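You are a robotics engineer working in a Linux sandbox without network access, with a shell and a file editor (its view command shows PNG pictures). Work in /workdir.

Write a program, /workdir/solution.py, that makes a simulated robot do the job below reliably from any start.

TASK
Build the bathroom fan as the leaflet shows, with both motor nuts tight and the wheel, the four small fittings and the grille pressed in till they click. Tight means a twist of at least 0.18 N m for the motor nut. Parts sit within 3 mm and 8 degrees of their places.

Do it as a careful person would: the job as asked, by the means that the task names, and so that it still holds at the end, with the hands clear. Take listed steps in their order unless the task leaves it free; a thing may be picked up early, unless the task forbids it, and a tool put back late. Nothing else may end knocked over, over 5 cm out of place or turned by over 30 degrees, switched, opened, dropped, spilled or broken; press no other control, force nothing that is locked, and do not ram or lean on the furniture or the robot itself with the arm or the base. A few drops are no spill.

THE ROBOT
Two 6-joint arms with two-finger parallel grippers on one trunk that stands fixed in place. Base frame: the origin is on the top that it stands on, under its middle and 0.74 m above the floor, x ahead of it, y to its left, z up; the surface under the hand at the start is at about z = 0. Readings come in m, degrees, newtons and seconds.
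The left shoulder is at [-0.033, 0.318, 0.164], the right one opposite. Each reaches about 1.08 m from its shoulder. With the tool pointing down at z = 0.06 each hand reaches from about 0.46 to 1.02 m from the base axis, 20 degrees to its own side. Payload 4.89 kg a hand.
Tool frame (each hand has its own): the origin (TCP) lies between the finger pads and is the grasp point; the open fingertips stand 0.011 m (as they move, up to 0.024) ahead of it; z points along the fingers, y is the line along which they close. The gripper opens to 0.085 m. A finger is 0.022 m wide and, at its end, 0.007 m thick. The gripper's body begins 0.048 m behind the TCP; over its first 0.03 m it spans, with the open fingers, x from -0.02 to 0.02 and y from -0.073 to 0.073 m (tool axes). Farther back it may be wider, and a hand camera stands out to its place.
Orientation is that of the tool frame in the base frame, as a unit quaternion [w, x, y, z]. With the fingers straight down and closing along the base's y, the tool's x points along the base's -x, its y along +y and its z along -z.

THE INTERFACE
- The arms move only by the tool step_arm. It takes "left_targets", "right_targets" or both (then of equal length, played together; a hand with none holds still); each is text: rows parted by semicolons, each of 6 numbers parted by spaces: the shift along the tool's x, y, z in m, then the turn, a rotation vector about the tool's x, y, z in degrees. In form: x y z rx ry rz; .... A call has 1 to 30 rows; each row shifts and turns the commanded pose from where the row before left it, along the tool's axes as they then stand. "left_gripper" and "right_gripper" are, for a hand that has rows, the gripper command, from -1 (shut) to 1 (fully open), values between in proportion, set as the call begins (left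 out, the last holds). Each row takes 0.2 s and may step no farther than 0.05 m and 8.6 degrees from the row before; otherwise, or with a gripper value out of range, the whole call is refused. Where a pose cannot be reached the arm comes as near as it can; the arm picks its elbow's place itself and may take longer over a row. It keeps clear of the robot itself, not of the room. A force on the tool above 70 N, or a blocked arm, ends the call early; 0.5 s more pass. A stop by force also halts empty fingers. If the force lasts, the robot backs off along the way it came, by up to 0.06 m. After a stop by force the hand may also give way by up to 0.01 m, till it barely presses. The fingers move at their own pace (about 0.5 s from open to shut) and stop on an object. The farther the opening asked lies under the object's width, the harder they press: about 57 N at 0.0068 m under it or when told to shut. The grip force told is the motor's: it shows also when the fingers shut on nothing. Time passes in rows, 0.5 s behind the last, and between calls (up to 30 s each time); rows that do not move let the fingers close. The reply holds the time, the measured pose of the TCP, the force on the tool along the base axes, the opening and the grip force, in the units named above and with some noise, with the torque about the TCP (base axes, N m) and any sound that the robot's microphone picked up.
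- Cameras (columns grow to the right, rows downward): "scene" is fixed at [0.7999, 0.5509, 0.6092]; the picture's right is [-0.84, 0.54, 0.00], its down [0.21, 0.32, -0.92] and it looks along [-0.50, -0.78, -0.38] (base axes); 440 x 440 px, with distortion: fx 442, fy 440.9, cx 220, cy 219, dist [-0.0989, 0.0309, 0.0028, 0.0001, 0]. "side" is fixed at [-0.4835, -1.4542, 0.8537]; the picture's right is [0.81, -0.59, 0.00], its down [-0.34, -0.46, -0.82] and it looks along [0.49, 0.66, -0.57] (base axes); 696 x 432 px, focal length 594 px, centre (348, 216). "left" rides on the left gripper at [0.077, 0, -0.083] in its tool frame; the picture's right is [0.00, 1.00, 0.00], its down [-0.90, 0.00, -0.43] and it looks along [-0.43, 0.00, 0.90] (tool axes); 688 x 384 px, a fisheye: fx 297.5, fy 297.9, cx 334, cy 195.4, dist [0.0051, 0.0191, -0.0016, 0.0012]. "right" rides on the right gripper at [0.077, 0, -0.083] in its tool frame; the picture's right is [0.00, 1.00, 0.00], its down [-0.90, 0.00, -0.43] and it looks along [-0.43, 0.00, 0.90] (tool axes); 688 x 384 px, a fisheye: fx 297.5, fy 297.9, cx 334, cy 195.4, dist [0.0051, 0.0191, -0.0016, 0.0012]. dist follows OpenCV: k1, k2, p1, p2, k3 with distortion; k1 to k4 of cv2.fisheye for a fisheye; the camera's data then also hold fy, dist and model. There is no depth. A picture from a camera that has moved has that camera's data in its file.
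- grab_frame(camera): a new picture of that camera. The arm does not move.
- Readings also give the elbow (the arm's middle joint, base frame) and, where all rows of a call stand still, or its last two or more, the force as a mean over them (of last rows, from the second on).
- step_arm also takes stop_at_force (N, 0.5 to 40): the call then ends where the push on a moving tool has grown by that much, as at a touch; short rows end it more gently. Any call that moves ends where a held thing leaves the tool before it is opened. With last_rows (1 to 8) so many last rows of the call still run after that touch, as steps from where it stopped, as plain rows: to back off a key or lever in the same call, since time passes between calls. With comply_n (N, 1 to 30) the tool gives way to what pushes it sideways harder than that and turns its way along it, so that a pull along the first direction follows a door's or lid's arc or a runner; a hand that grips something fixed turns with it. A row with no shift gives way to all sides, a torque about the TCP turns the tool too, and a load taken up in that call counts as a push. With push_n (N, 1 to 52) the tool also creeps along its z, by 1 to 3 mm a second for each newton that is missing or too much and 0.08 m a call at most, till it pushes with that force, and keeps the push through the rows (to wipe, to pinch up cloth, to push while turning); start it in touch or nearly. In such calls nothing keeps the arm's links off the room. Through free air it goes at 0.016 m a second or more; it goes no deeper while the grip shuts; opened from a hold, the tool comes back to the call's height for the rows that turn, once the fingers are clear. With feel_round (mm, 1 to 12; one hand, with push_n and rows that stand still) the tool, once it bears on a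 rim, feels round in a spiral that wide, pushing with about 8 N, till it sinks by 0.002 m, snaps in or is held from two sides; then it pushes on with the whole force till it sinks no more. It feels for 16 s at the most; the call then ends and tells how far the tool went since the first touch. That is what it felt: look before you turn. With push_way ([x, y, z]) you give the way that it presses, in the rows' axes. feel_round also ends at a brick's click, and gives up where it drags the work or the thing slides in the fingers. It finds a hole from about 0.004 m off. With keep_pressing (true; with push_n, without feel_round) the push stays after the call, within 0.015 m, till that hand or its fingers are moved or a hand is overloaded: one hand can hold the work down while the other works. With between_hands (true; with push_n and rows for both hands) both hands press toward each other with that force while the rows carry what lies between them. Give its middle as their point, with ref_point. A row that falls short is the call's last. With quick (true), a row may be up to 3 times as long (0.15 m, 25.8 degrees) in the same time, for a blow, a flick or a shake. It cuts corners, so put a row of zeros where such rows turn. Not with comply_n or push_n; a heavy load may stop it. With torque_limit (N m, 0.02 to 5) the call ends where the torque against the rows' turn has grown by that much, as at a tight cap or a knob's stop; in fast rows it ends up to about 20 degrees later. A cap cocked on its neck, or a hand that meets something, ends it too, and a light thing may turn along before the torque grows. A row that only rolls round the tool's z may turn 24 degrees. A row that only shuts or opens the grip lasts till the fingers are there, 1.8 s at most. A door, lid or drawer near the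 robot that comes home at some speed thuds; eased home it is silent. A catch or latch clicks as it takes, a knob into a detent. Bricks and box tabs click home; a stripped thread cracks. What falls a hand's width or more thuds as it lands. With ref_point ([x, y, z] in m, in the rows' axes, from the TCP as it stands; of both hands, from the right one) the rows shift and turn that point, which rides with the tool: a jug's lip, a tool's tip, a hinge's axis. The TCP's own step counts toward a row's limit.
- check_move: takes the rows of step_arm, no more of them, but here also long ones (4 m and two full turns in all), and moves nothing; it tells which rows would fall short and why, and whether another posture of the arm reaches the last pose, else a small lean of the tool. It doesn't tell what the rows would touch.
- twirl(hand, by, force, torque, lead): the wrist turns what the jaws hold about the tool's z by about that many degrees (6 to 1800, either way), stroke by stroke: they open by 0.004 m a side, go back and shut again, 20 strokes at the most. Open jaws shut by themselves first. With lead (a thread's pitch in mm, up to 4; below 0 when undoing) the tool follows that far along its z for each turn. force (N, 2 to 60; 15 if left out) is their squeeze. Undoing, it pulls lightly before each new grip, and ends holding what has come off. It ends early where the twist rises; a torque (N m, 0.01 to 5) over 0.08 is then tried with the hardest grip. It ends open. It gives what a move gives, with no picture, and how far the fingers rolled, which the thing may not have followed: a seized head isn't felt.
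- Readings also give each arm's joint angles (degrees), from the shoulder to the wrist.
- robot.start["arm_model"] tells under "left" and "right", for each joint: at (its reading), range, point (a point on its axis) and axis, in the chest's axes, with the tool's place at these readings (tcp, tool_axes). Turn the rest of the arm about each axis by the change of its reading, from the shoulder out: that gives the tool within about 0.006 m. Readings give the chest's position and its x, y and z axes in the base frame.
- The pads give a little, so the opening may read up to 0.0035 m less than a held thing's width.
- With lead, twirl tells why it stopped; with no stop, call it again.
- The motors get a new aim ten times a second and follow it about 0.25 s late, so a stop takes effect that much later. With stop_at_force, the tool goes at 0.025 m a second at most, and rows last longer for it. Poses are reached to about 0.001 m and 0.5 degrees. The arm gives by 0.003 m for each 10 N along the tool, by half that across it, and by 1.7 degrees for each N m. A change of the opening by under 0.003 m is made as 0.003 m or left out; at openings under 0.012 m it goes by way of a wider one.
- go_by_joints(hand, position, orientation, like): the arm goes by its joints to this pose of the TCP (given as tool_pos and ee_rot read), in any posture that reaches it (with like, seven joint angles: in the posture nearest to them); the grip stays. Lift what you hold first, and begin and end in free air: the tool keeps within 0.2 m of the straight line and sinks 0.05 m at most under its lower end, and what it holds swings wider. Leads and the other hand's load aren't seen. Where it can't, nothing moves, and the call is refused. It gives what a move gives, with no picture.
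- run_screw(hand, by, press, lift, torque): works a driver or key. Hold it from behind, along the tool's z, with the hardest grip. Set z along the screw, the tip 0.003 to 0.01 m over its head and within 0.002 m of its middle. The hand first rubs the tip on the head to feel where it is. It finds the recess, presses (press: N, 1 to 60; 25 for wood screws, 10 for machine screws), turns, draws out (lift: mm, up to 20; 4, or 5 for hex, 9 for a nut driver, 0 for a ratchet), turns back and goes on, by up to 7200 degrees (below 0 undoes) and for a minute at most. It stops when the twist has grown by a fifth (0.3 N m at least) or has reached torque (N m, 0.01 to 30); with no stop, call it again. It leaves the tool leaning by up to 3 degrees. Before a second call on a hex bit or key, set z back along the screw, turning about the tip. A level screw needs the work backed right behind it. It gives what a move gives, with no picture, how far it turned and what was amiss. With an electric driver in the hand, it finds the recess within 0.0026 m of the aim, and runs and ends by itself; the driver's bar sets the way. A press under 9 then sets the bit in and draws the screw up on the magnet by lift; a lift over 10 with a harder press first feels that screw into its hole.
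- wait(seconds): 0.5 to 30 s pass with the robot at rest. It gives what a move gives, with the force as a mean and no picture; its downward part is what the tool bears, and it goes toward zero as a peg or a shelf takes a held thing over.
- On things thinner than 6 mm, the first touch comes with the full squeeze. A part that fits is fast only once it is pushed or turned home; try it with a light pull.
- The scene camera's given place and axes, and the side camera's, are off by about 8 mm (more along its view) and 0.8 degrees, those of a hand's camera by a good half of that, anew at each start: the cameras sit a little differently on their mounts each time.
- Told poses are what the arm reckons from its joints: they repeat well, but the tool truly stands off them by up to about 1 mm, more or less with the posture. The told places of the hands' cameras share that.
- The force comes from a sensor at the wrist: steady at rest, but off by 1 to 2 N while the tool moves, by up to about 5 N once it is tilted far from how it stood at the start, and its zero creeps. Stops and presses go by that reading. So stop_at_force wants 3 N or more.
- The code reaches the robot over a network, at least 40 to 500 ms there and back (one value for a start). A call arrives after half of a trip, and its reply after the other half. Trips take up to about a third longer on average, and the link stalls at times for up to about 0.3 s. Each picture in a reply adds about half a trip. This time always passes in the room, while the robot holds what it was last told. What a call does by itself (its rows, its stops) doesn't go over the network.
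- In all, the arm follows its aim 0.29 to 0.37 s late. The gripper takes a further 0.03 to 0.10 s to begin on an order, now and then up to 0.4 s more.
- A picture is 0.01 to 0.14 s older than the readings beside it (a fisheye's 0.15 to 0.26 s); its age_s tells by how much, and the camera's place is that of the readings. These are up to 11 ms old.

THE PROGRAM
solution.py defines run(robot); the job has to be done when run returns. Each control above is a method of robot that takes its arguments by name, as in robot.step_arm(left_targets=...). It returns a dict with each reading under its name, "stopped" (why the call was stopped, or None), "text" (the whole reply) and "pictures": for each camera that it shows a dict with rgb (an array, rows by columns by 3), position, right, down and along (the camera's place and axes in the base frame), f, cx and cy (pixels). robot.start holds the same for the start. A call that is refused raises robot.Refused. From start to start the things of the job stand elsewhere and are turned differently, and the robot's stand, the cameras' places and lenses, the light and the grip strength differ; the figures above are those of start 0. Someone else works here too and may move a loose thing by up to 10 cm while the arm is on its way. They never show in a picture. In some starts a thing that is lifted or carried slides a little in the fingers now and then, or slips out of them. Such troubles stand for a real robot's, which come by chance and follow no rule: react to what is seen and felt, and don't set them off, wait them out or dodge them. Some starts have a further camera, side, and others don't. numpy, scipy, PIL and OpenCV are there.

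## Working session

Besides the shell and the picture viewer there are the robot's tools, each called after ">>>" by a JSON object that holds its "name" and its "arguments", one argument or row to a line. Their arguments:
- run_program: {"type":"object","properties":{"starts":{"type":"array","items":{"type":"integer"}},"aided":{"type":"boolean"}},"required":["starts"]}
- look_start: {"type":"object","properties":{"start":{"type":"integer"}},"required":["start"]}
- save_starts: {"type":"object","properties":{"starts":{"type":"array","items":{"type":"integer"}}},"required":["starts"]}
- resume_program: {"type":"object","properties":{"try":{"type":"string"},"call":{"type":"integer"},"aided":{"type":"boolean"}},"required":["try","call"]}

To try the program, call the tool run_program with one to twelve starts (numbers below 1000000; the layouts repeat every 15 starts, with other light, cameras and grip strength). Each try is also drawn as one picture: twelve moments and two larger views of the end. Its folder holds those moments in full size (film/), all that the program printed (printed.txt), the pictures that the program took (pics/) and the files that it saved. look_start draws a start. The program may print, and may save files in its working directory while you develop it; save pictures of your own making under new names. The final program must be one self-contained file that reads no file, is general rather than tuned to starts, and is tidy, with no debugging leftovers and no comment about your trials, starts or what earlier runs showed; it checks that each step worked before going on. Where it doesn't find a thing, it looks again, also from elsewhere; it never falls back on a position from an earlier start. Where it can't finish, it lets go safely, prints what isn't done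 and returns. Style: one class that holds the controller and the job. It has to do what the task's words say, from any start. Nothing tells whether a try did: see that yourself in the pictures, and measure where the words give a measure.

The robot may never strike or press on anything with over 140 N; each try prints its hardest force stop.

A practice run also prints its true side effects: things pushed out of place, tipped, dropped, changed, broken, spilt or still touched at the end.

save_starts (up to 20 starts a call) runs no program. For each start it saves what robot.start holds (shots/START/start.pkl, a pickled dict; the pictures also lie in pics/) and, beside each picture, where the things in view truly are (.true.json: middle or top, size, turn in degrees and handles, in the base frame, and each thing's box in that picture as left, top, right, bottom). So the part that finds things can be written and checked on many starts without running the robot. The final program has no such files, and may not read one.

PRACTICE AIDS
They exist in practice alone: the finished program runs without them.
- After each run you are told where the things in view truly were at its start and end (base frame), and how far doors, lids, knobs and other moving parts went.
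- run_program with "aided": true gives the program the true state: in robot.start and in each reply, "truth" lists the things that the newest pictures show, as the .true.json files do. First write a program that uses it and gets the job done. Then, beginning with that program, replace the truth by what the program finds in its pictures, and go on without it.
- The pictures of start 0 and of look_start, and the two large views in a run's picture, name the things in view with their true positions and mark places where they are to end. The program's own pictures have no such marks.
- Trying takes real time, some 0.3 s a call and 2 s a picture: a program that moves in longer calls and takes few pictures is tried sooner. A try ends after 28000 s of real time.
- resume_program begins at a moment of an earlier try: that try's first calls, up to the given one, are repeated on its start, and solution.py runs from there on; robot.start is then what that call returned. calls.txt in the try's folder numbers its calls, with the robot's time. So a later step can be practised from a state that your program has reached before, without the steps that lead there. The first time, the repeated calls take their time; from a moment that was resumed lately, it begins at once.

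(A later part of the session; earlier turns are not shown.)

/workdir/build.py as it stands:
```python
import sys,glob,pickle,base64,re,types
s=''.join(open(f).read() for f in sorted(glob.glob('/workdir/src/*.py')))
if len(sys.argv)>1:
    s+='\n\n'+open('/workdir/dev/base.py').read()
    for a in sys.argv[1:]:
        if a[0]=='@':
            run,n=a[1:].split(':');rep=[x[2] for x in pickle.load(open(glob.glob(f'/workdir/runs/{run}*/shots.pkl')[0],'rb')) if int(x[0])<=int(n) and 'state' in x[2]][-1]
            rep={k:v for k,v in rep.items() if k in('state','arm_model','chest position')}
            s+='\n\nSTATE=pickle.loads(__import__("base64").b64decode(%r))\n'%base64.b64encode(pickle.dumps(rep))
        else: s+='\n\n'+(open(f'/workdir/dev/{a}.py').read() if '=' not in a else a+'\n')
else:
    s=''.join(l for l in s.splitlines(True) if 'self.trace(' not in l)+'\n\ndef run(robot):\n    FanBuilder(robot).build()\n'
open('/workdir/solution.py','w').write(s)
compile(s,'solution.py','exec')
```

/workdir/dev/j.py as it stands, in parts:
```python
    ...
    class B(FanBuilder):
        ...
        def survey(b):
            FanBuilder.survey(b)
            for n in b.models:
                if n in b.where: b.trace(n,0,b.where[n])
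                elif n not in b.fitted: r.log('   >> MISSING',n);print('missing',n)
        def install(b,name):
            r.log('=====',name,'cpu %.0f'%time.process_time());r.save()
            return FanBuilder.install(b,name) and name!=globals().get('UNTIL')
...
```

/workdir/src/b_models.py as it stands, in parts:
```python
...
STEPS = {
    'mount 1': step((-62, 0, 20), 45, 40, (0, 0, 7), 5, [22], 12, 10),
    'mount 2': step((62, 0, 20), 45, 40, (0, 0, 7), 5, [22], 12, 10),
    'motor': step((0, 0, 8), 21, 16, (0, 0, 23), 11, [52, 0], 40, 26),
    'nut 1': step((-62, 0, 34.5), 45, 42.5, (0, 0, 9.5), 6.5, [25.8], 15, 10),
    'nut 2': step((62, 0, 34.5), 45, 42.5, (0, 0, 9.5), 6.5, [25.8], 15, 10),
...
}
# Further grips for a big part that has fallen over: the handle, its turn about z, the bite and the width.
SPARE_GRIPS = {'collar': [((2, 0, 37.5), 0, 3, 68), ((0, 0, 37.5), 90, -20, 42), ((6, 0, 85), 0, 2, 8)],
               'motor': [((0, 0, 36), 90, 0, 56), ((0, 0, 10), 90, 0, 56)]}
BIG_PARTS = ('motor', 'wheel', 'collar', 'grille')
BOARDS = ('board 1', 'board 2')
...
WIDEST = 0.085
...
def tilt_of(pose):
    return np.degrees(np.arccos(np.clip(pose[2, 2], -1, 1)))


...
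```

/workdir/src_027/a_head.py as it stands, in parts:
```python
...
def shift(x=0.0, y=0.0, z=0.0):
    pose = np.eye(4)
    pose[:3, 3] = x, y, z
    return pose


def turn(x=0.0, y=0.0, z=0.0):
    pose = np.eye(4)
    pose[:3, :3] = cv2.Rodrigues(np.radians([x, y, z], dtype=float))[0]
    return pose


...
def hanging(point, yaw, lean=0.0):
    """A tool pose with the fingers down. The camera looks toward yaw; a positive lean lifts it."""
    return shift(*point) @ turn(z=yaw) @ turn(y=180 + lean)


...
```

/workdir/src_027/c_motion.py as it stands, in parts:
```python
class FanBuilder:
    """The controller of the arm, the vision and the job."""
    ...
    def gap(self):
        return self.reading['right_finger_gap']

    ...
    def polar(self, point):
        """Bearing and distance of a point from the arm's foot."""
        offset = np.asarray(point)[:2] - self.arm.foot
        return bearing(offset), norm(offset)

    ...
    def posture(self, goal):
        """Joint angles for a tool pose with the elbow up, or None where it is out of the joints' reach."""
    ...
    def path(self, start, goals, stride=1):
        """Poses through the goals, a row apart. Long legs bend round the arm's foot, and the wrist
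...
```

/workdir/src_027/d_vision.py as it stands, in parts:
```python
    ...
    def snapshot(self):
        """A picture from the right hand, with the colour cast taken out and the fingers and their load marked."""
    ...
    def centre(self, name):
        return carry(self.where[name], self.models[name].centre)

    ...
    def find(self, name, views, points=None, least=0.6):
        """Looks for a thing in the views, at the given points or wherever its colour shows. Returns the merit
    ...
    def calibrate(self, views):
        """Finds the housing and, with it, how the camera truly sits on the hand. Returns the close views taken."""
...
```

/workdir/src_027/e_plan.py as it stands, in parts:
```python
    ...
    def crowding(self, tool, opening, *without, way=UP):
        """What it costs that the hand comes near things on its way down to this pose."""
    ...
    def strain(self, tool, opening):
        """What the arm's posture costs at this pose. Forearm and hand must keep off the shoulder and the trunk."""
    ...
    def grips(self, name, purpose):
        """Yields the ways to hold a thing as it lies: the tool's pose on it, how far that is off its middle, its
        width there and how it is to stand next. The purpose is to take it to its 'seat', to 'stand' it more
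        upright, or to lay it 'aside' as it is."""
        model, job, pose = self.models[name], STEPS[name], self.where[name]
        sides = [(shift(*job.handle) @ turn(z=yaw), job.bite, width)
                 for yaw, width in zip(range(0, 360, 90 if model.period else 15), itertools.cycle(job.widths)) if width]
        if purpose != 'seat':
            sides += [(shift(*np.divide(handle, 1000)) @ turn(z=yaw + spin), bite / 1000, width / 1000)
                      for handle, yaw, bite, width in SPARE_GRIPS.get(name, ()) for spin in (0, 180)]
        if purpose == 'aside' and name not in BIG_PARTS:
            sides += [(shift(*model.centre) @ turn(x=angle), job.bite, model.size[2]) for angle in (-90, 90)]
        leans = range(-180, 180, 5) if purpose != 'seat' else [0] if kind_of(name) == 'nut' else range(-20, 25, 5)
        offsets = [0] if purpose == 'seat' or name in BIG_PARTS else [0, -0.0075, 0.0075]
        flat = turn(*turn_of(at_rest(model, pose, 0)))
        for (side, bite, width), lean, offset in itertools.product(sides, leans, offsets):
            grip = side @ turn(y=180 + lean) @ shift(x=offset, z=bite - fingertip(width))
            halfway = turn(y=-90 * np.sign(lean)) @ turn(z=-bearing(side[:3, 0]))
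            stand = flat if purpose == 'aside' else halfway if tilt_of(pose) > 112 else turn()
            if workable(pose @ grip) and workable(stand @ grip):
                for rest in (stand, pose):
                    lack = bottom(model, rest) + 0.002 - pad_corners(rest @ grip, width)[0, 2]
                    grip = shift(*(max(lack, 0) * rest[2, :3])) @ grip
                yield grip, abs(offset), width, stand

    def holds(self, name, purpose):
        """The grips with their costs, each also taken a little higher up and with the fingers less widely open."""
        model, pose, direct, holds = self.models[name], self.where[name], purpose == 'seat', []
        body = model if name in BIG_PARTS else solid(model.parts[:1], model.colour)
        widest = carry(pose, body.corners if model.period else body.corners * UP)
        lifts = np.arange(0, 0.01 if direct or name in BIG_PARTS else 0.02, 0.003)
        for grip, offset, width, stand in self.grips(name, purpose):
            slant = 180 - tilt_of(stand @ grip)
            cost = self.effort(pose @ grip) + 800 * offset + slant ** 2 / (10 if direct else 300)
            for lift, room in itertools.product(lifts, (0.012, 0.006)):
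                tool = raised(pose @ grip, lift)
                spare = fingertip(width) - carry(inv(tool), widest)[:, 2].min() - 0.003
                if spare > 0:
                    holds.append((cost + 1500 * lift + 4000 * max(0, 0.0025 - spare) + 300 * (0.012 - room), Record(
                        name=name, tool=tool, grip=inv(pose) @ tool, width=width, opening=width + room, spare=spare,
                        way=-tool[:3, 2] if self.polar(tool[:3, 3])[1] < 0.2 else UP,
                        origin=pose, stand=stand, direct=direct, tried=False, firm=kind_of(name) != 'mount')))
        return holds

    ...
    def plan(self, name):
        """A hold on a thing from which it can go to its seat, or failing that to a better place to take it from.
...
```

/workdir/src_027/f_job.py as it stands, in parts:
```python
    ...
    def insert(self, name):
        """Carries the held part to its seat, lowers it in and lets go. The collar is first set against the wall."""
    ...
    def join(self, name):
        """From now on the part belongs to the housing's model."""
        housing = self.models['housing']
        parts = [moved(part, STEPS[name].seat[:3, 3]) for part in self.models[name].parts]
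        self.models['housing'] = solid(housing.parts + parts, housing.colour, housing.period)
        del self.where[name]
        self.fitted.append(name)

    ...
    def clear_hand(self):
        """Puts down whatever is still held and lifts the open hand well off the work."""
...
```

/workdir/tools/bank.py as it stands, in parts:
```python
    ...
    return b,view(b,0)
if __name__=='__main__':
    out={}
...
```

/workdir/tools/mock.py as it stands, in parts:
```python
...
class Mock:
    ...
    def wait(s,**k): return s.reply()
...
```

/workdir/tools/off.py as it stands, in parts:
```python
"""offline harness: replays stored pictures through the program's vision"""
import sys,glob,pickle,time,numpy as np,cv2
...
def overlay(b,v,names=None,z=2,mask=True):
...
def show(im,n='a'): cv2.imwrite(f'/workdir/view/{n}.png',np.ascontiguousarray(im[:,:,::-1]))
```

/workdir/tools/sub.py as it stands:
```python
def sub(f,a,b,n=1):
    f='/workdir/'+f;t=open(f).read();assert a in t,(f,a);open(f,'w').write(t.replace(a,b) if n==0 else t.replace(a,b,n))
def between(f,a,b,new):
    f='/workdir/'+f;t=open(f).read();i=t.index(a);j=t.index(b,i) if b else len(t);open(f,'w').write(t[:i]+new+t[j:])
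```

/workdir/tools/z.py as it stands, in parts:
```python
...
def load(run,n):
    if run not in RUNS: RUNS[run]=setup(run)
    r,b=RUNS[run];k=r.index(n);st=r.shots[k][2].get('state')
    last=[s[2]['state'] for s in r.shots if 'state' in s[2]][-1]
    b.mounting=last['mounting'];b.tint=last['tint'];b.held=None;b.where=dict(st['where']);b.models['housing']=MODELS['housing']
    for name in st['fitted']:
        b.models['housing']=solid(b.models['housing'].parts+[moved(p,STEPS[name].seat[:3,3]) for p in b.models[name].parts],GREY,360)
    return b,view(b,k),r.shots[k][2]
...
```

View /tmp/s74.png

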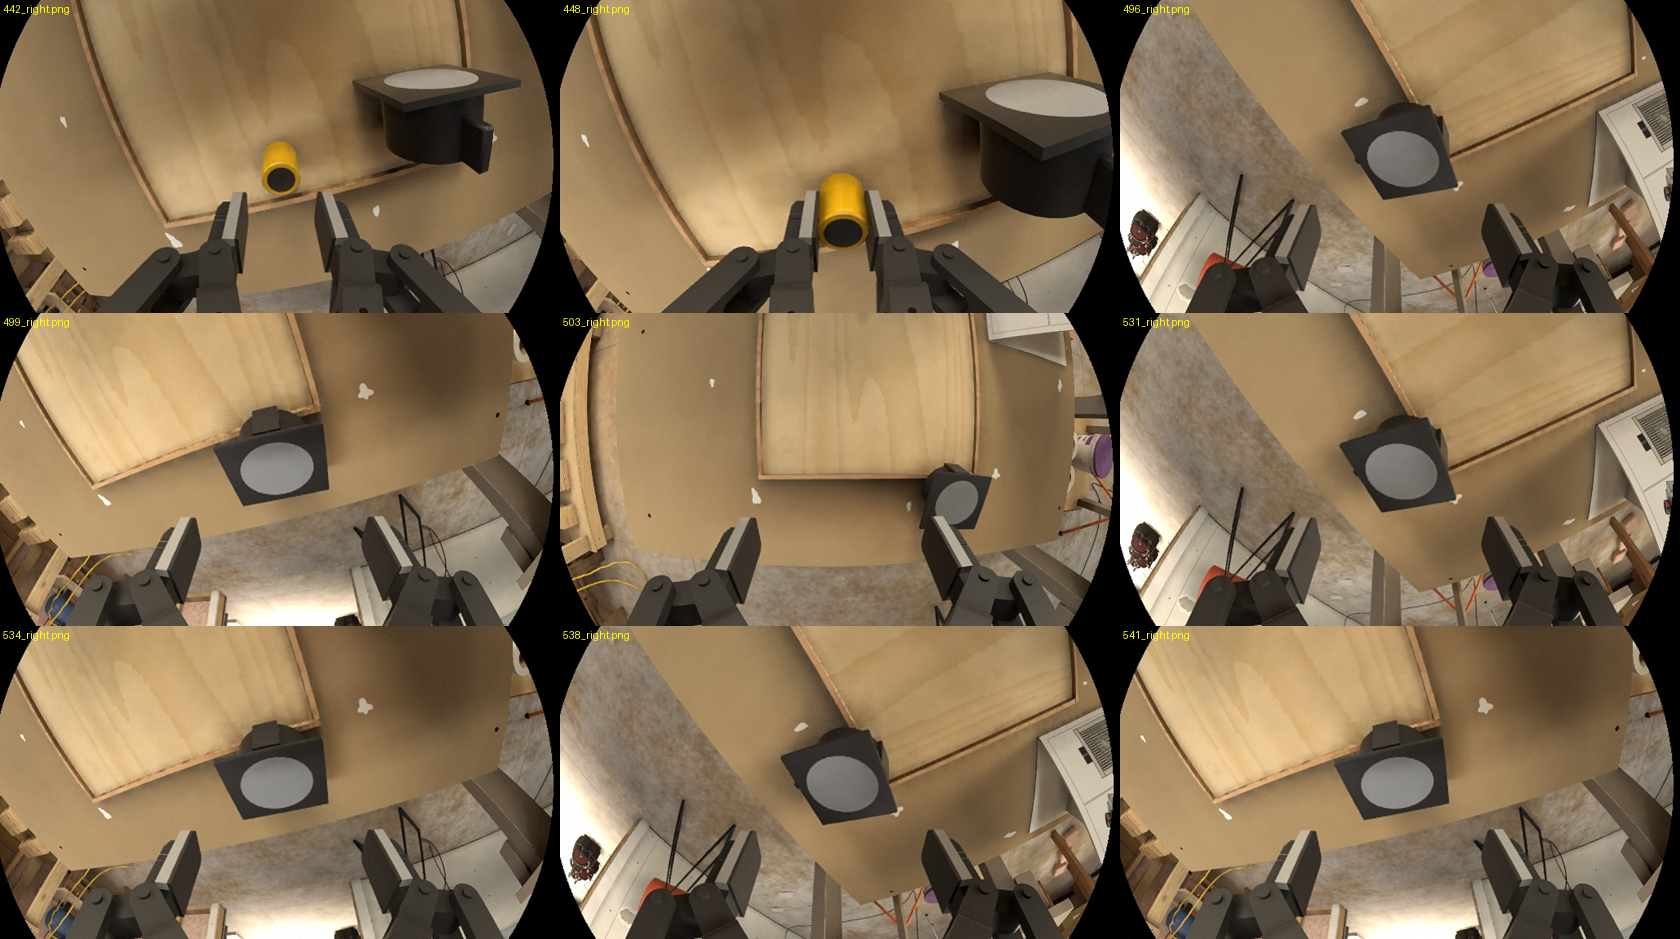

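```bash
cd /workdir; cat tools/t_drop.py; cat runs/027_start74/pics/005_right.json
```

```text
"""planner-only drop test: python3 tools/t_drop.py seed count [names]"""
import sys;sys.path.insert(0,'/workdir/tools')
from off import *
import json
rng=np.random.default_rng(int(sys.argv[1]));names=sys.argv[3:] or list(STEPS)
class Rb:
    def __init__(s,n): s.start=pickle.load(open(f'/workdir/shots/{n}/start.pkl','rb'))
    def check_move(s,**k): return {'text':''}
def layout(n):
    b=FanBuilder(Rb(n));T=[]
    for f in glob.glob(f'/workdir/shots/{n}/pics/*.true.json'):
        d=json.load(open(f));d=d['things'] if isinstance(d,dict) else d
        for t in d:
            if t['name'] in KIND and not any(o['name']==t['name'] and norm(np.subtract(o['centre'],t['centre']))<.008 for o in T): T.append(t)
    for t in T:
        k=KIND[t['name']];m=MODELS[k];name=next(n for n in b.models if kind_of(n)==k and n not in b.where)
        b.where[name]=shift(*t['centre'])@turn(z=t['yaw'])@turn(x=t.get('tilt',0))@shift(*-m.centre)
    b.where['housing']=b.where['housing']@shift(-.0000)
    if 'board 2' not in b.where: b.where['board 2']=shift(.35,-.3)@turn(z=-90)
    b.aim=hanging((.33,-.7,.2),0);b.reading['right_joint angles']=np.insert(b.posture(b.aim),2,0)
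    return b
for trial in range(int(sys.argv[2])):
    n=int(rng.integers(15));name=names[trial%len(names)];b=layout(n);m=b.models[name]
    if any(k not in b.where for k in STEPS): continue
    for k in STEPS:
        if k==name: break
        b.join(k)
    a,z=b.centre(name),b.seat(name)[:3,3];b.where.pop(name);out=wireframe(m,m.centre,.003)[0]
    for _ in range(200):
        p=a+rng.random()*(z-a)+rng.normal(0,.025,3);k=int(rng.integers(len(m.rests)));p[2]=.07 if norm((p-b.where['housing'][:3,3])[:2])<.08 and rng.random()<.3 else .02
        P=at_rest(m,shift(*p)@turn(z=rng.random()*360)@m.rests[k]@shift(*-m.centre),b.floor_under(name,p))
        if b.gaps(carry(P,out),.02).min()>-.0003 and p[0]<.5: break
    else: continue
    b.where[name]=P;loc=carry(inv(b.where['housing']),p);inside=abs(loc[0])<.1 and abs(loc[1])<.095;seq=[];t0=time.time()
    try:
        for _ in range(5):
            h=b.plan(name);seq.append('%.0f/w%.0f/l%.0f'%(tilt_of(b.where[name]),h.width*1000,180-tilt_of(h.tool)))
            if h.direct: break
            b.held=h;del b.where[name];Q=b.placing(h,b.spare_poses(h,b.spare_spots(name,h.tool[:3,3]*(1,1,0))));b.held=None
            if Q is None: raise RuntimeError('no room to set down')
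            b.where[name]=respun(m,Q)
        else: raise RuntimeError('loop')
        res='ok'
    except RuntimeError as e: res='FAIL '+str(e)
    print(res,'|',name,'L%d'%n,'IN' if inside else 'out',f3(loc[:2],1000,0),'z%.0f'%(1000*bottom(m,P)),'tilt %.0f'%tilt_of(P),'r%.2f'%b.polar(p)[1],seq,'%.0fs'%(time.time()-t0),flush=True)
{"position": [0.301, -0.9641, 0.3078], "right": [1.0, 0.0002, -0.0014], "down": [0.0004, -0.984, 0.1786], "along": [-0.0013, -0.1786, -0.984], "f": 297.5, "cx": 334.0, "cy": 195.4, "fy": 297.9, "dist": [0.0051, 0.0191, -0.0016, 0.0012], "model": "fisheye", "age_s": 0.231}
```

```bash
cd /workdir; cat > tools/t_74.py <<'E'
"""replay of a clean run's pictures (no shots.pkl): the fallen collar"""
import sys;sys.path.insert(0,'/workdir/tools')
from off import *
import json
from PIL import Image
R='/workdir/runs/027_start74/pics/'
class Rb:
    def __init__(s):
        s.start=pickle.load(open('/workdir/shots/14/start.pkl','rb'));s.start['pictures']['right']=s.pic('000')
    def pic(s,n): return {**json.load(open(R+n+'_right.json')),'rgb':np.array(Image.open(R+n+'_right.png').convert('RGB'))}
    def grab_frame(s,camera): return {'pictures':{'right':s.pic(s.n)},'right_finger_gap':.085}
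    def check_move(s,**k): return {'text':''}
def state():
    b=FanBuilder(Rb());N=[f.split('/')[-1][:3] for f in sorted(glob.glob(R+'*right.png'))][1:]
    def v(n): b.robot.n=n;return b.snapshot()
    V=[v(n) for n in N[:5]];b.look_into_housing=lambda:[v(n) for n in N[5:9]];b.calibrate(V)
    b.where['board 1']=shift(.35,-.89)@turn(z=-90);b.where['board 2']=shift(.35,-.3)@turn(z=-90);b.where['grille']=shift(.372,-.302,.006)
    for k in list(STEPS)[:-2]: b.where[k]=np.eye(4);b.join(k)
    W=[v('496'),v('499')];print('merit',b.find('collar',W));show(np.vstack([overlay(b,w,['collar']) for w in W]))
    return b
if __name__=='__main__':
    b=state();P=b.where['collar'];print(P.round(3),b.centre('collar'),tilt_of(P),b.polar(P[:3,3]));pickle.dump(b.where,open('/tmp/w74.pkl','wb'))
    b.aim=hanging((.33,-.7,.2),0);b.reading['right_joint angles']=np.insert(b.posture(b.aim),2,0)
    import collections
    for purpose in('seat','stand','aside'):
        c=collections.Counter()
        for cost,h in b.holds('collar',purpose):
            cr=b.crowding(h.tool,h.opening,way=h.way);st=b.strain(h.tool,h.opening)
            c[round(h.width*1000),'crowd' if cr==np.inf else '', 'strain' if st==np.inf else '']+=1
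        print(purpose,dict(c))
    try: h=b.plan('collar');print('plan',h.width,h.direct,tilt_of(h.stand),tilt_of(h.tool))
    except RuntimeError as e: print(e)
E
OMP_NUM_THREADS=1 python3 tools/t_74.py
```

```text
merit 0.8583019099839828
[[ 1.000e-03  9.960e-01 -9.300e-02  4.530e-01]
 [ 1.870e-01 -9.100e-02 -9.780e-01 -1.008e+00]
 [-9.820e-01 -1.700e-02 -1.860e-01  3.700e-02]
 [ 0.000e+00  0.000e+00  0.000e+00  1.000e+00]] [ 0.44876797 -1.05194752  0.02827824] 100.71418058136567 (np.float64(-56.265642685153374), np.float64(0.7076651197730651))
seat {}
stand {(8, 'crowd', 'strain'): 14, (68, 'crowd', 'strain'): 8, (8, '', 'strain'): 2}
aside {(8, 'crowd', ''): 496, (8, 'crowd', 'strain'): 86, (68, 'crowd', ''): 272, (68, 'crowd', 'strain'): 24, (8, '', 'strain'): 10}
there is no room to take it
```

View /workdir/view/a.png

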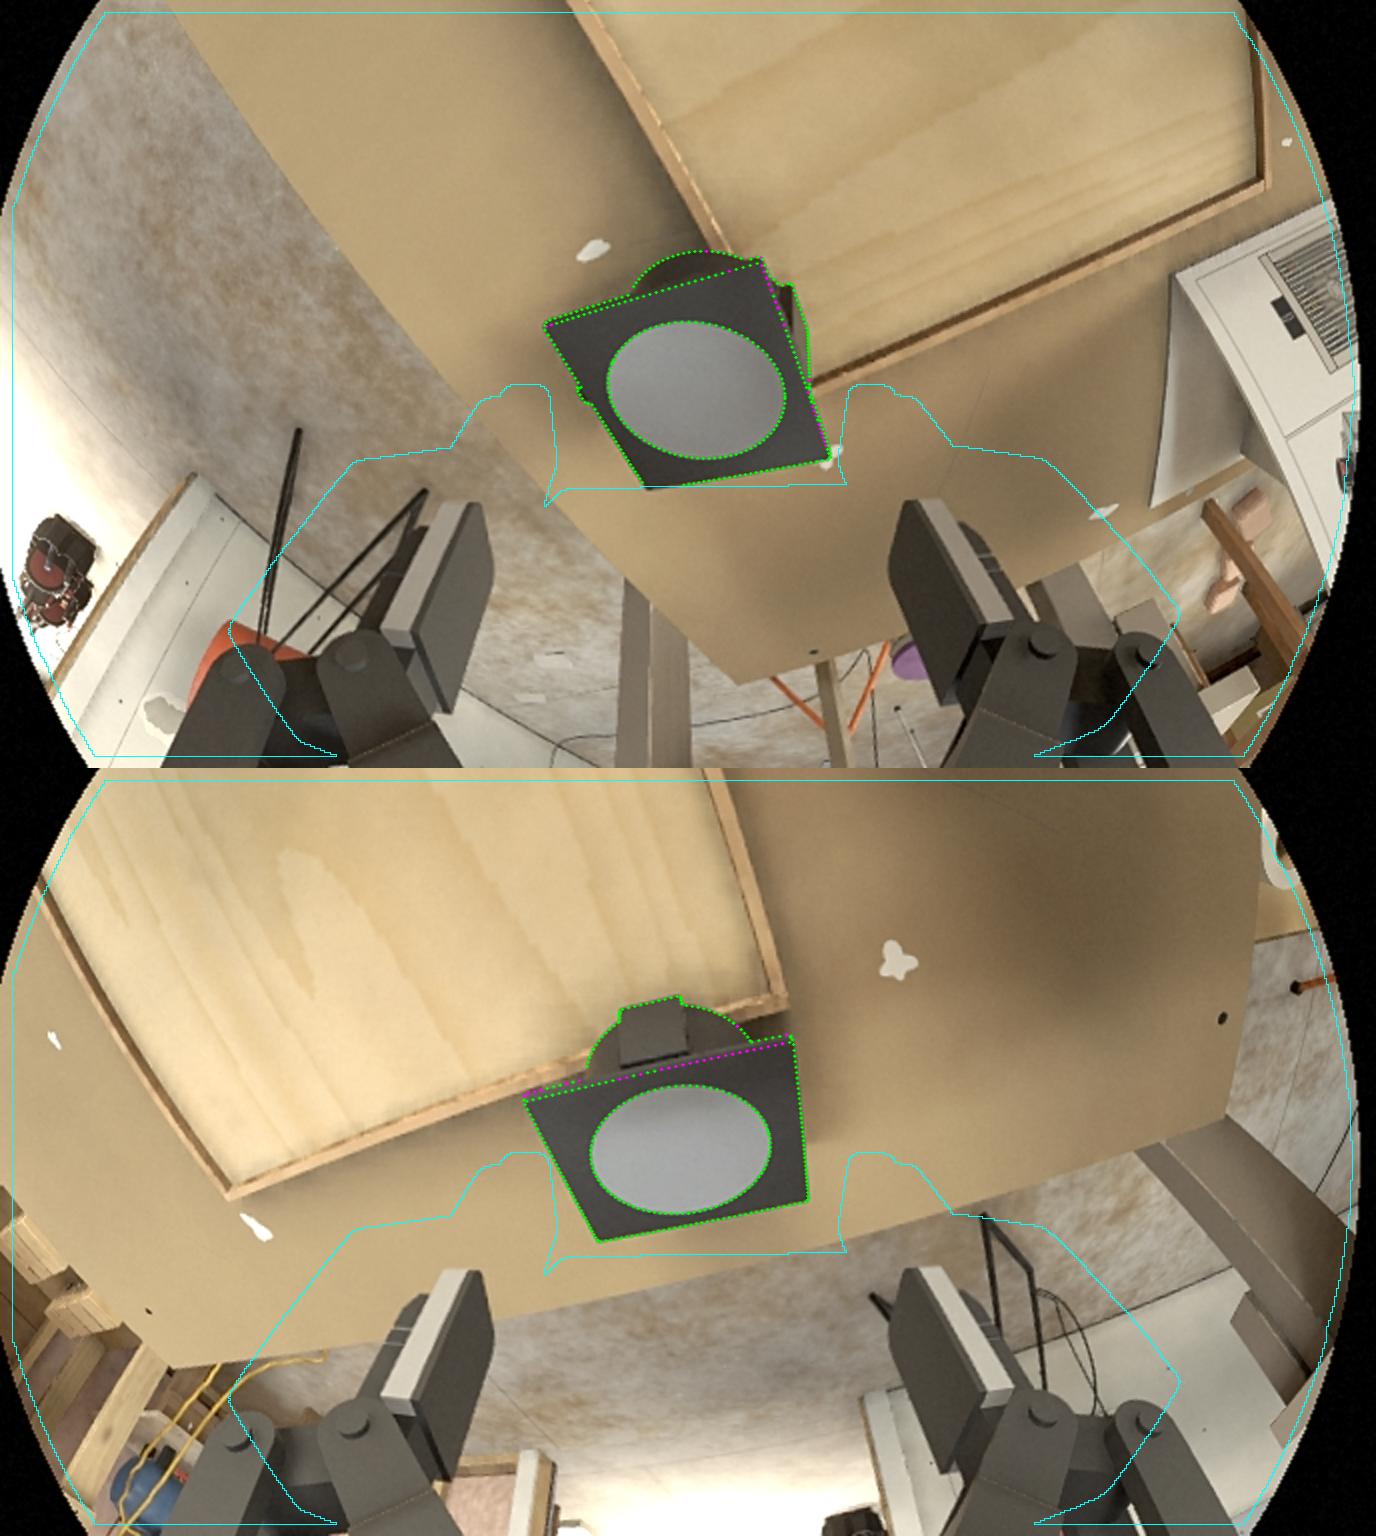

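```bash
cd /workdir; python3 - <<'E'
import sys; sys.path.insert(0,'tools')
from sub import sub, between
between('src/b_models.py',"# Further grips for a big part","BIG_PARTS =",'''# Further grips for a big part that has fallen over: the handle, the axis to close along, the bite and the width.
SPARE_GRIPS = {'collar': [((2, 0, 37.5), 'y', 3, 68), ((0, 0, 37.5), 'x', -20, 42), ((6, 0, 85), 'y', 2, 8),
                          ((-19, 0, 37.75), 'z', 9, 75.5)],
               'motor': [((0, 0, 36), 'x', 0, 56), ((0, 0, 10), 'x', 0, 56)]}
CLOSING = {'x': turn(z=90), 'y': turn(), 'z': turn(x=90)}
''')
sub('src/e_plan.py',"""            sides += [(shift(*np.divide(handle, 1000)) @ turn(z=yaw + spin), bite / 1000, width / 1000)
                      for handle, yaw, bite, width in SPARE_GRIPS.get(name, ()) for spin in (0, 180)]
""","""            sides += [(shift(*np.divide(handle, 1000)) @ CLOSING[axis] @ turn(z=spin), bite / 1000, width / 1000)
                      for handle, axis, bite, width in SPARE_GRIPS.get(name, ()) for spin in (0, 180)]
""")
sub('src/e_plan.py',"for lift, room in itertools.product(lifts, (0.012, 0.006)):","for lift, room in itertools.product(lifts, (min(0.012, WIDEST - width), 0.006)):")
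E
export OMP_NUM_THREADS=1; python3 tools/t_74.py | tail -n 4
(SRC=src_027 timeout 520 python3 tools/t_drop.py 5 70 collar > /tmp/d_old.txt 2>&1 &); timeout 520 python3 tools/t_drop.py 5 70 collar > /tmp/d_new.txt 2>&1; sleep 3; for f in old new; do echo $f $(grep -c ^ok /tmp/d_$f.txt) $(grep -c ^FAIL /tmp/d_$f.txt); done; grep -v ^ok /tmp/d_new.txt; grep w76 /tmp/d_new.txt; cat dev/base.py dev/j.py
```

```text
seat {}
stand {(8, 'crowd', 'strain'): 14, (68, 'crowd', 'strain'): 8, (8, '', 'strain'): 2}
aside {(8, 'crowd', ''): 496, (8, 'crowd', 'strain'): 86, (68, 'crowd', ''): 272, (68, 'crowd', 'strain'): 24, (8, '', 'strain'): 10, (76, 'crowd', 'strain'): 42, (76, 'crowd', ''): 36, (76, '', ''): 248, (76, '', 'strain'): 6}
plan 0.0755 False 89.99999999999999 169.24204305546797
old 70 0
new 70 0
ok | collar L10 out [144 -53] z0 tilt 90 r0.46 ['90/w76/l7', '90/w42/l51', '0/w8/l0'] 3s
ok | collar L4 out [-182 370] z6 tilt 90 r0.66 ['90/w76/l0', '90/w8/l50', '0/w8/l5'] 3s
ok | collar L11 out [-222 -80] z6 tilt 90 r0.51 ['90/w76/l0', '90/w8/l50', '0/w8/l0'] 3s
ok | collar L1 out [344 9] z6 tilt 90 r0.63 ['90/w76/l0', '90/w8/l30', '0/w8/l0'] 3s
ok | collar L3 out [-31 -351] z6 tilt 90 r0.64 ['90/w76/l0', '90/w8/l50', '0/w8/l0'] 3s
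ok | collar L4 out [-220 331] z6 tilt 90 r0.66 ['90/w76/l7', '90/w42/l51', '0/w8/l5'] 3s
import pickle, time, traceback, re
def f3(v, k=1000, n=1): return '[' + ' '.join('%.*f' % (n, x * k) for x in np.ravel(v)) + ']'
def fp(T): return 'None' if T is None else f3(T[:3, 3]) + ' yaw %.1f z%s' % (yaw_of(T), f3(T[:3, 2], 1, 2))
KNOWN = re.compile(r'^(time_s|left_|right_|chest|right joints|left joints|truth|stops so far)')
class Spy:
    def __init__(s, robot):
        s.r = robot; s.start = robot.start; s.Refused = robot.Refused; s.n = 0; s.shots = []; s.last = {k: v for k, v in robot.start.items() if k not in ('pictures', 'truth')}; s.truth = robot.start.get('truth'); s.f = open('log.txt', 'w')
    def log(s, *a): print(*a, file=s.f, flush=True)
    def __getattr__(s, name):
        def f(**kw):
            r = getattr(s.r, name)(**kw); s.n += 1
            if r.get('truth'): s.truth = r['truth']
            if name == 'grab_frame':
                s.shots.append((str(s.n), r['pictures'][kw['camera']], {**s.last, **{k: v for k, v in r.items() if k != 'pictures'}}))
                s.log(s.n, 'pic', kw['camera'], list(r) if len(s.shots) == 1 else ''); return r
            if name == 'check_move':
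                s.log(s.n, 'check', r['text'][:150]); return r
            s.last = {**s.last, **{k: v for k, v in r.items() if k not in ('pictures', 'truth')}}
            h = kw.get('hand') or ('left' if 'left_targets' in kw else 'right')
            o = {k: (round(v, 3) if isinstance(v, float) else v) for k, v in kw.items() if not k.endswith('targets') and k != 'hand'}
            w, x, y, z = r[h + '_ee_rot']; T = shift(*r[h + '_tool_pos']); T[:3, :3] = Rotation.from_quat([x, y, z, w]).as_matrix()
            extra = [l.replace("the force on the tool changed by as much as was asked; the commanded pose now lies on the row\x27s line, as far along as the tool got","TOUCH") for l in r['text'].split('\n') if not KNOWN.match(l)]
            s.log(s.n, 't%.0f' % r['time_s'], h[0].upper(), name if name != 'step_arm' else 'x%d' % (kw[h + '_targets'].count(';') + 1), o or '', fp(T), 'F', f3(r[h + '_ft_force'], 1), 'Tz %.2f' % r[h + '_ft_torque'][2],
                  'g %.1f/%.0f' % (r[h + '_finger_gap'] * 1000, r[h + '_grasp_force']), *extra)
            return r
        return f
    def save(s): pickle.dump(s.shots, open('shots.pkl', 'wb'))
def run(robot):
    spy = Spy(robot)
    try: main(spy)
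    except Exception:
        spy.log(traceback.format_exc()); print(traceback.format_exc()[-600:])
    finally: spy.save()
KIND={'fan housing':'housing','motor mount':'mount','fan motor':'motor','duct collar':'collar','motor nut':'nut','motor capacitor':'capacitor','blower wheel':'wheel','fan grille':'grille','fan receptacle':'receptacle','cable gland':'gland','humidity sensor':'sensor','fan parts board':'board','fan grille board':'board'}
def main(r):
    class B(FanBuilder):
        def trace(b,what,value,pose):
            name=b.held.name if what=='load' else what.replace(' seated','').replace(' sought','');extra=''
            if pose is not None and name in b.models:
                m=MODELS[kind_of(name)];c=carry(pose,m.centre);extra=f3(c)+' tilt %.0f yaw %.1f'%(tilt_of(pose),bearing(pose[:3,0]))
                if what=='load': extra+=' slid '+f3(carry(inv(b.tool()),c)-carry(inv(b.held.grip),m.centre))
                T=[t for t in r.truth or [] if KIND.get(t['name'])==kind_of(name)]
                if T: t=min(T,key=lambda t:norm(c-t['centre']));extra+=' | err '+f3(c-t['centre'])+' tilt %s yaw %s'%(t.get('tilt'),t['yaw'])
            r.log('   >>',what,'%.4g'%value,extra)
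        def snapshot(b):
            v=FanBuilder.snapshot(b);r.shots[-1][2]['state']=dict(eye=b.eye,mounting=b.mounting,tint=b.tint,where=dict(b.where),fitted=list(b.fitted),held=b.held and dict(vars(b.held)));return v
        def survey(b):
            FanBuilder.survey(b)
            for n in b.models:
                if n in b.where: b.trace(n,0,b.where[n])
                elif n not in b.fitted: r.log('   >> MISSING',n);print('missing',n)
        def install(b,name):
            r.log('=====',name,'cpu %.0f'%time.process_time());r.save()
            return FanBuilder.install(b,name) and name!=globals().get('UNTIL')
    S=globals().get('STATE')
    if S:
        r.start={**{k:v for k,v in S.items() if k!='state'},**r.start};r.last={**r.start,**r.last};r.last.pop('pictures',0);r.last.pop('truth',0)
    if S: r.start['pictures']={'right':dict(position=[0,0,0],right=[1,0,0],down=[0,1,0],along=[0,0,1])}
    b=B(r)
    if S:
        st=S['state'];b.eye=st['eye'];b.mounting=st['mounting'];b.tint=st['tint'];b.where=st['where'];b.held=st['held'] and Record(**st['held'])
        for n in st['fitted']+globals().get('DONE',[]):
            b.where.pop(n,0);b.fitted.append(n);b.models['housing']=solid(b.models['housing'].parts+[moved(p,STEPS[n].seat[:3,3]) for p in b.models[n].parts],GREY,360)
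        if 'experiment' in globals(): return experiment(b,r)
        for n in globals().get('ONLY',STEPS):
            if n not in b.fitted and not b.install(n): break
        print('fitted:',b.fitted)
    elif 'ORDER' in globals():
        b.park_left_hand();b.survey()
        for n in ORDER:
            if not b.install(n) and b.held: b.set_down()
        print('not fitted:',[n for n in STEPS if n not in b.fitted])
    else: b.build()
```

```bash
cd /workdir; python3 - <<'E'
import sys; sys.path.insert(0,'tools')
from sub import sub
sub('dev/j.py',"    b=B(r)\n","""    if 'FRESH' in globals():
        r.start={**ARM,**r.start,**r.wait(seconds=.5)};r.last={**r.start};r.last.pop('pictures',0);r.last.pop('truth',0);r.start['pictures']=r.grab_frame(camera='right')['pictures']
        b=B(r)
        for n in list(STEPS)[:FRESH]: b.where[n]=0;b.join(n)
        b.survey()
        for n in list(STEPS)[FRESH:]:
            if not b.install(n): break
        b.clear_hand();print('fitted:',b.fitted);return
    b=B(r)
""")
import pickle
s=pickle.load(open('shots/14/start.pkl','rb'))
open('dev/arm.py','w').write('ARM='+repr({k:s[k] for k in('arm_model','chest position')})+'\n')
E
cat dev/arm.py | cut -c1-300; sed -n '445,475p' runs/027_start74/calls.txt | tr '\n' ';'; ls runs/027_start74/pics/*right.png | xargs -n1 basename | grep -n "496" ; grep grab_frame runs/027_start74/calls.txt | sed -n '66,76p'; python3 build.py j arm FRESH=10
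```

```text
ARM={'arm_model': {'left': {'at': [28.61, 21.05, 0.0, 65.45, 86.48, 89.97, 28.58], 'range': [[-170.0, 170.0], [-95.0, 112.0], [0.0, 0.0], [2.0, 164.0], [-66.0, 273.0], [-170.0, 170.0], [-175.0, 175.0]], 'point': [[0.06, 0.42, 0.0], [-0.0061, 0.2989, 0.0], [-0.0061, 0.2989, 0.0], [0.1907, 0.3408, 0.3
445 708.0 s check_move;446 711.1 s step_arm;447 711.6 s grab_frame;448 717.6 s step_arm;449 717.7 s check_move;450 720.2 s step_arm;451 720.6 s grab_frame;452 720.7 s check_move;453 723.9 s step_arm;454 724.2 s grab_frame;455 730.0 s step_arm;456 730.1 s check_move;457 731.7 s step_arm;458 732.1 s grab_frame;459 732.2 s check_move;460 733.8 s step_arm;461 734.1 s grab_frame;462 734.2 s check_move;463 736.8 s step_arm;464 737.2 s grab_frame;465 737.3 s check_move;466 740.0 s step_arm;467 740.3 s grab_frame;468 740.5 s check_move;469 743.0 s step_arm;470 743.4 s grab_frame;471 743.5 s check_move;472 746.6 s step_arm;473 747.0 s grab_frame;474 747.1 s check_move;475 750.3 s step_arm;61:496_right.png
470 743.4 s grab_frame
473 747.0 s grab_frame
476 750.6 s grab_frame
479 754.3 s grab_frame
482 758.0 s grab_frame
485 772.3 s grab_frame
488 775.9 s grab_frame
492 784.2 s grab_frame
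495 787.9 s grab_frame
499 796.3 s grab_frame
502 800.0 s grab_frame
```

>>> {"name": "resume_program", "arguments": {
  "try": "027_start74",
  "call": 451,
  "aided": true
}}

```text
start 74: the program ran to its end; ended at 2171 s after 556 calls; force stops 0; side effects: none; picture: runs/028_start74/film.png
truly, at the start (base frame, m): fan housing middle [0.317, -0.598, 0.041], turned -40.0 degrees; motor mount middle [0.134, -0.251, 0.006], turned -34.0 degrees; fan motor middle [0.325, -0.855, 0.038], turned -90.0 degrees; motor mount middle [0.271, -0.141, 0.006], turned 92.0 degrees; duct collar middle [0.432, -0.959, 0.051], turned -90.0 degrees; motor nut middle [0.187, -0.163, 0.008], turned -77.0 degrees; motor capacitor middle [0.325, -0.982, 0.025], turned -90.0 degrees; motor nut middle [0.233, -0.39, 0.014], turned -90.0 degrees; blower wheel middle [0.432, -0.825, 0.019], turned -90.0 degrees; fan grille middle [0.372, -0.302, 0.023], turned 0.0 degrees; fan receptacle middle [0.242, -0.805, 0.021], turned -90.0 degrees; cable gland middle [0.13, -0.985, 0.014], turned 30.0 degrees; humidity sensor middle [0.264, -1.0, 0.016], turned 168.0 degrees; fan parts board middle [0.35, -0.89, 0.006], turned -90.0 degrees; orange crew t-shirt middle [0.192, 0.143, 0.044], its own corners (two of the hem, then the upper outer ends) [[0.098, 0.135, 0.003], [0.202, 0.162, 0.002], [0.111, 0.014, 0.012], [0.123, 0.202, 0.001]], the middle of its top edge [0.302, 0.111, 0.004], 12% lying open; fan grille board middle [0.35, -0.3, 0.006], turned -90.0 degrees
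truly, at the end (base frame, m): fan housing middle [0.317, -0.599, 0.041], turned -40.0 degrees; motor mount middle [0.361, -0.636, 0.026], turned 58.0 degrees; fan motor middle [0.313, -0.597, 0.04], turned -40.0 degrees; motor mount middle [0.266, -0.556, 0.026], turned -37.0 degrees; duct collar middle [0.448, -1.052, 0.028], turned 90.0 degrees; motor nut middle [0.266, -0.556, 0.042], turned -109.0 degrees; motor capacitor middle [0.313, -0.505, 0.058], turned -100.0 degrees; motor nut middle [0.361, -0.636, 0.042], turned -172.0 degrees; blower wheel middle [0.313, -0.597, 0.067], turned -100.0 degrees; fan grille middle [0.372, -0.302, 0.023], turned 0.0 degrees; fan receptacle middle [0.223, -0.611, 0.055], turned -40.0 degrees; cable gland middle [0.314, -0.689, 0.054], turned -26.0 degrees; humidity sensor middle [0.405, -0.582, 0.056], turned 140.0 degrees; fan parts board middle [0.35, -0.89, 0.006], turned -90.0 degrees; orange crew t-shirt middle [0.192, 0.143, 0.044], its own corners (two of the hem, then the upper outer ends) [[0.098, 0.135, 0.003], [0.202, 0.162, 0.002], [0.111, 0.014, 0.012], [0.123, 0.202, 0.001]], the middle of its top edge [0.302, 0.111, 0.004], 12% lying open
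missing board 2
collar: it is no longer there
collar: it is no longer there
collar: it is no longer there
missing board 2
missing collar
collar: there is no room to take it
collar: it is not to be seen
collar: there is no room to take it
missing board 2
collar: it is not to be seen
collar: the hand did not get through
collar: it is no longer there
collar: the hand did not get through
fitted: ['mount 1', 'mount 2', 'motor', 'nut 1', 'nut 2', 'wheel', 'gland', 'receptacle', 'sensor', 'capacitor']
```

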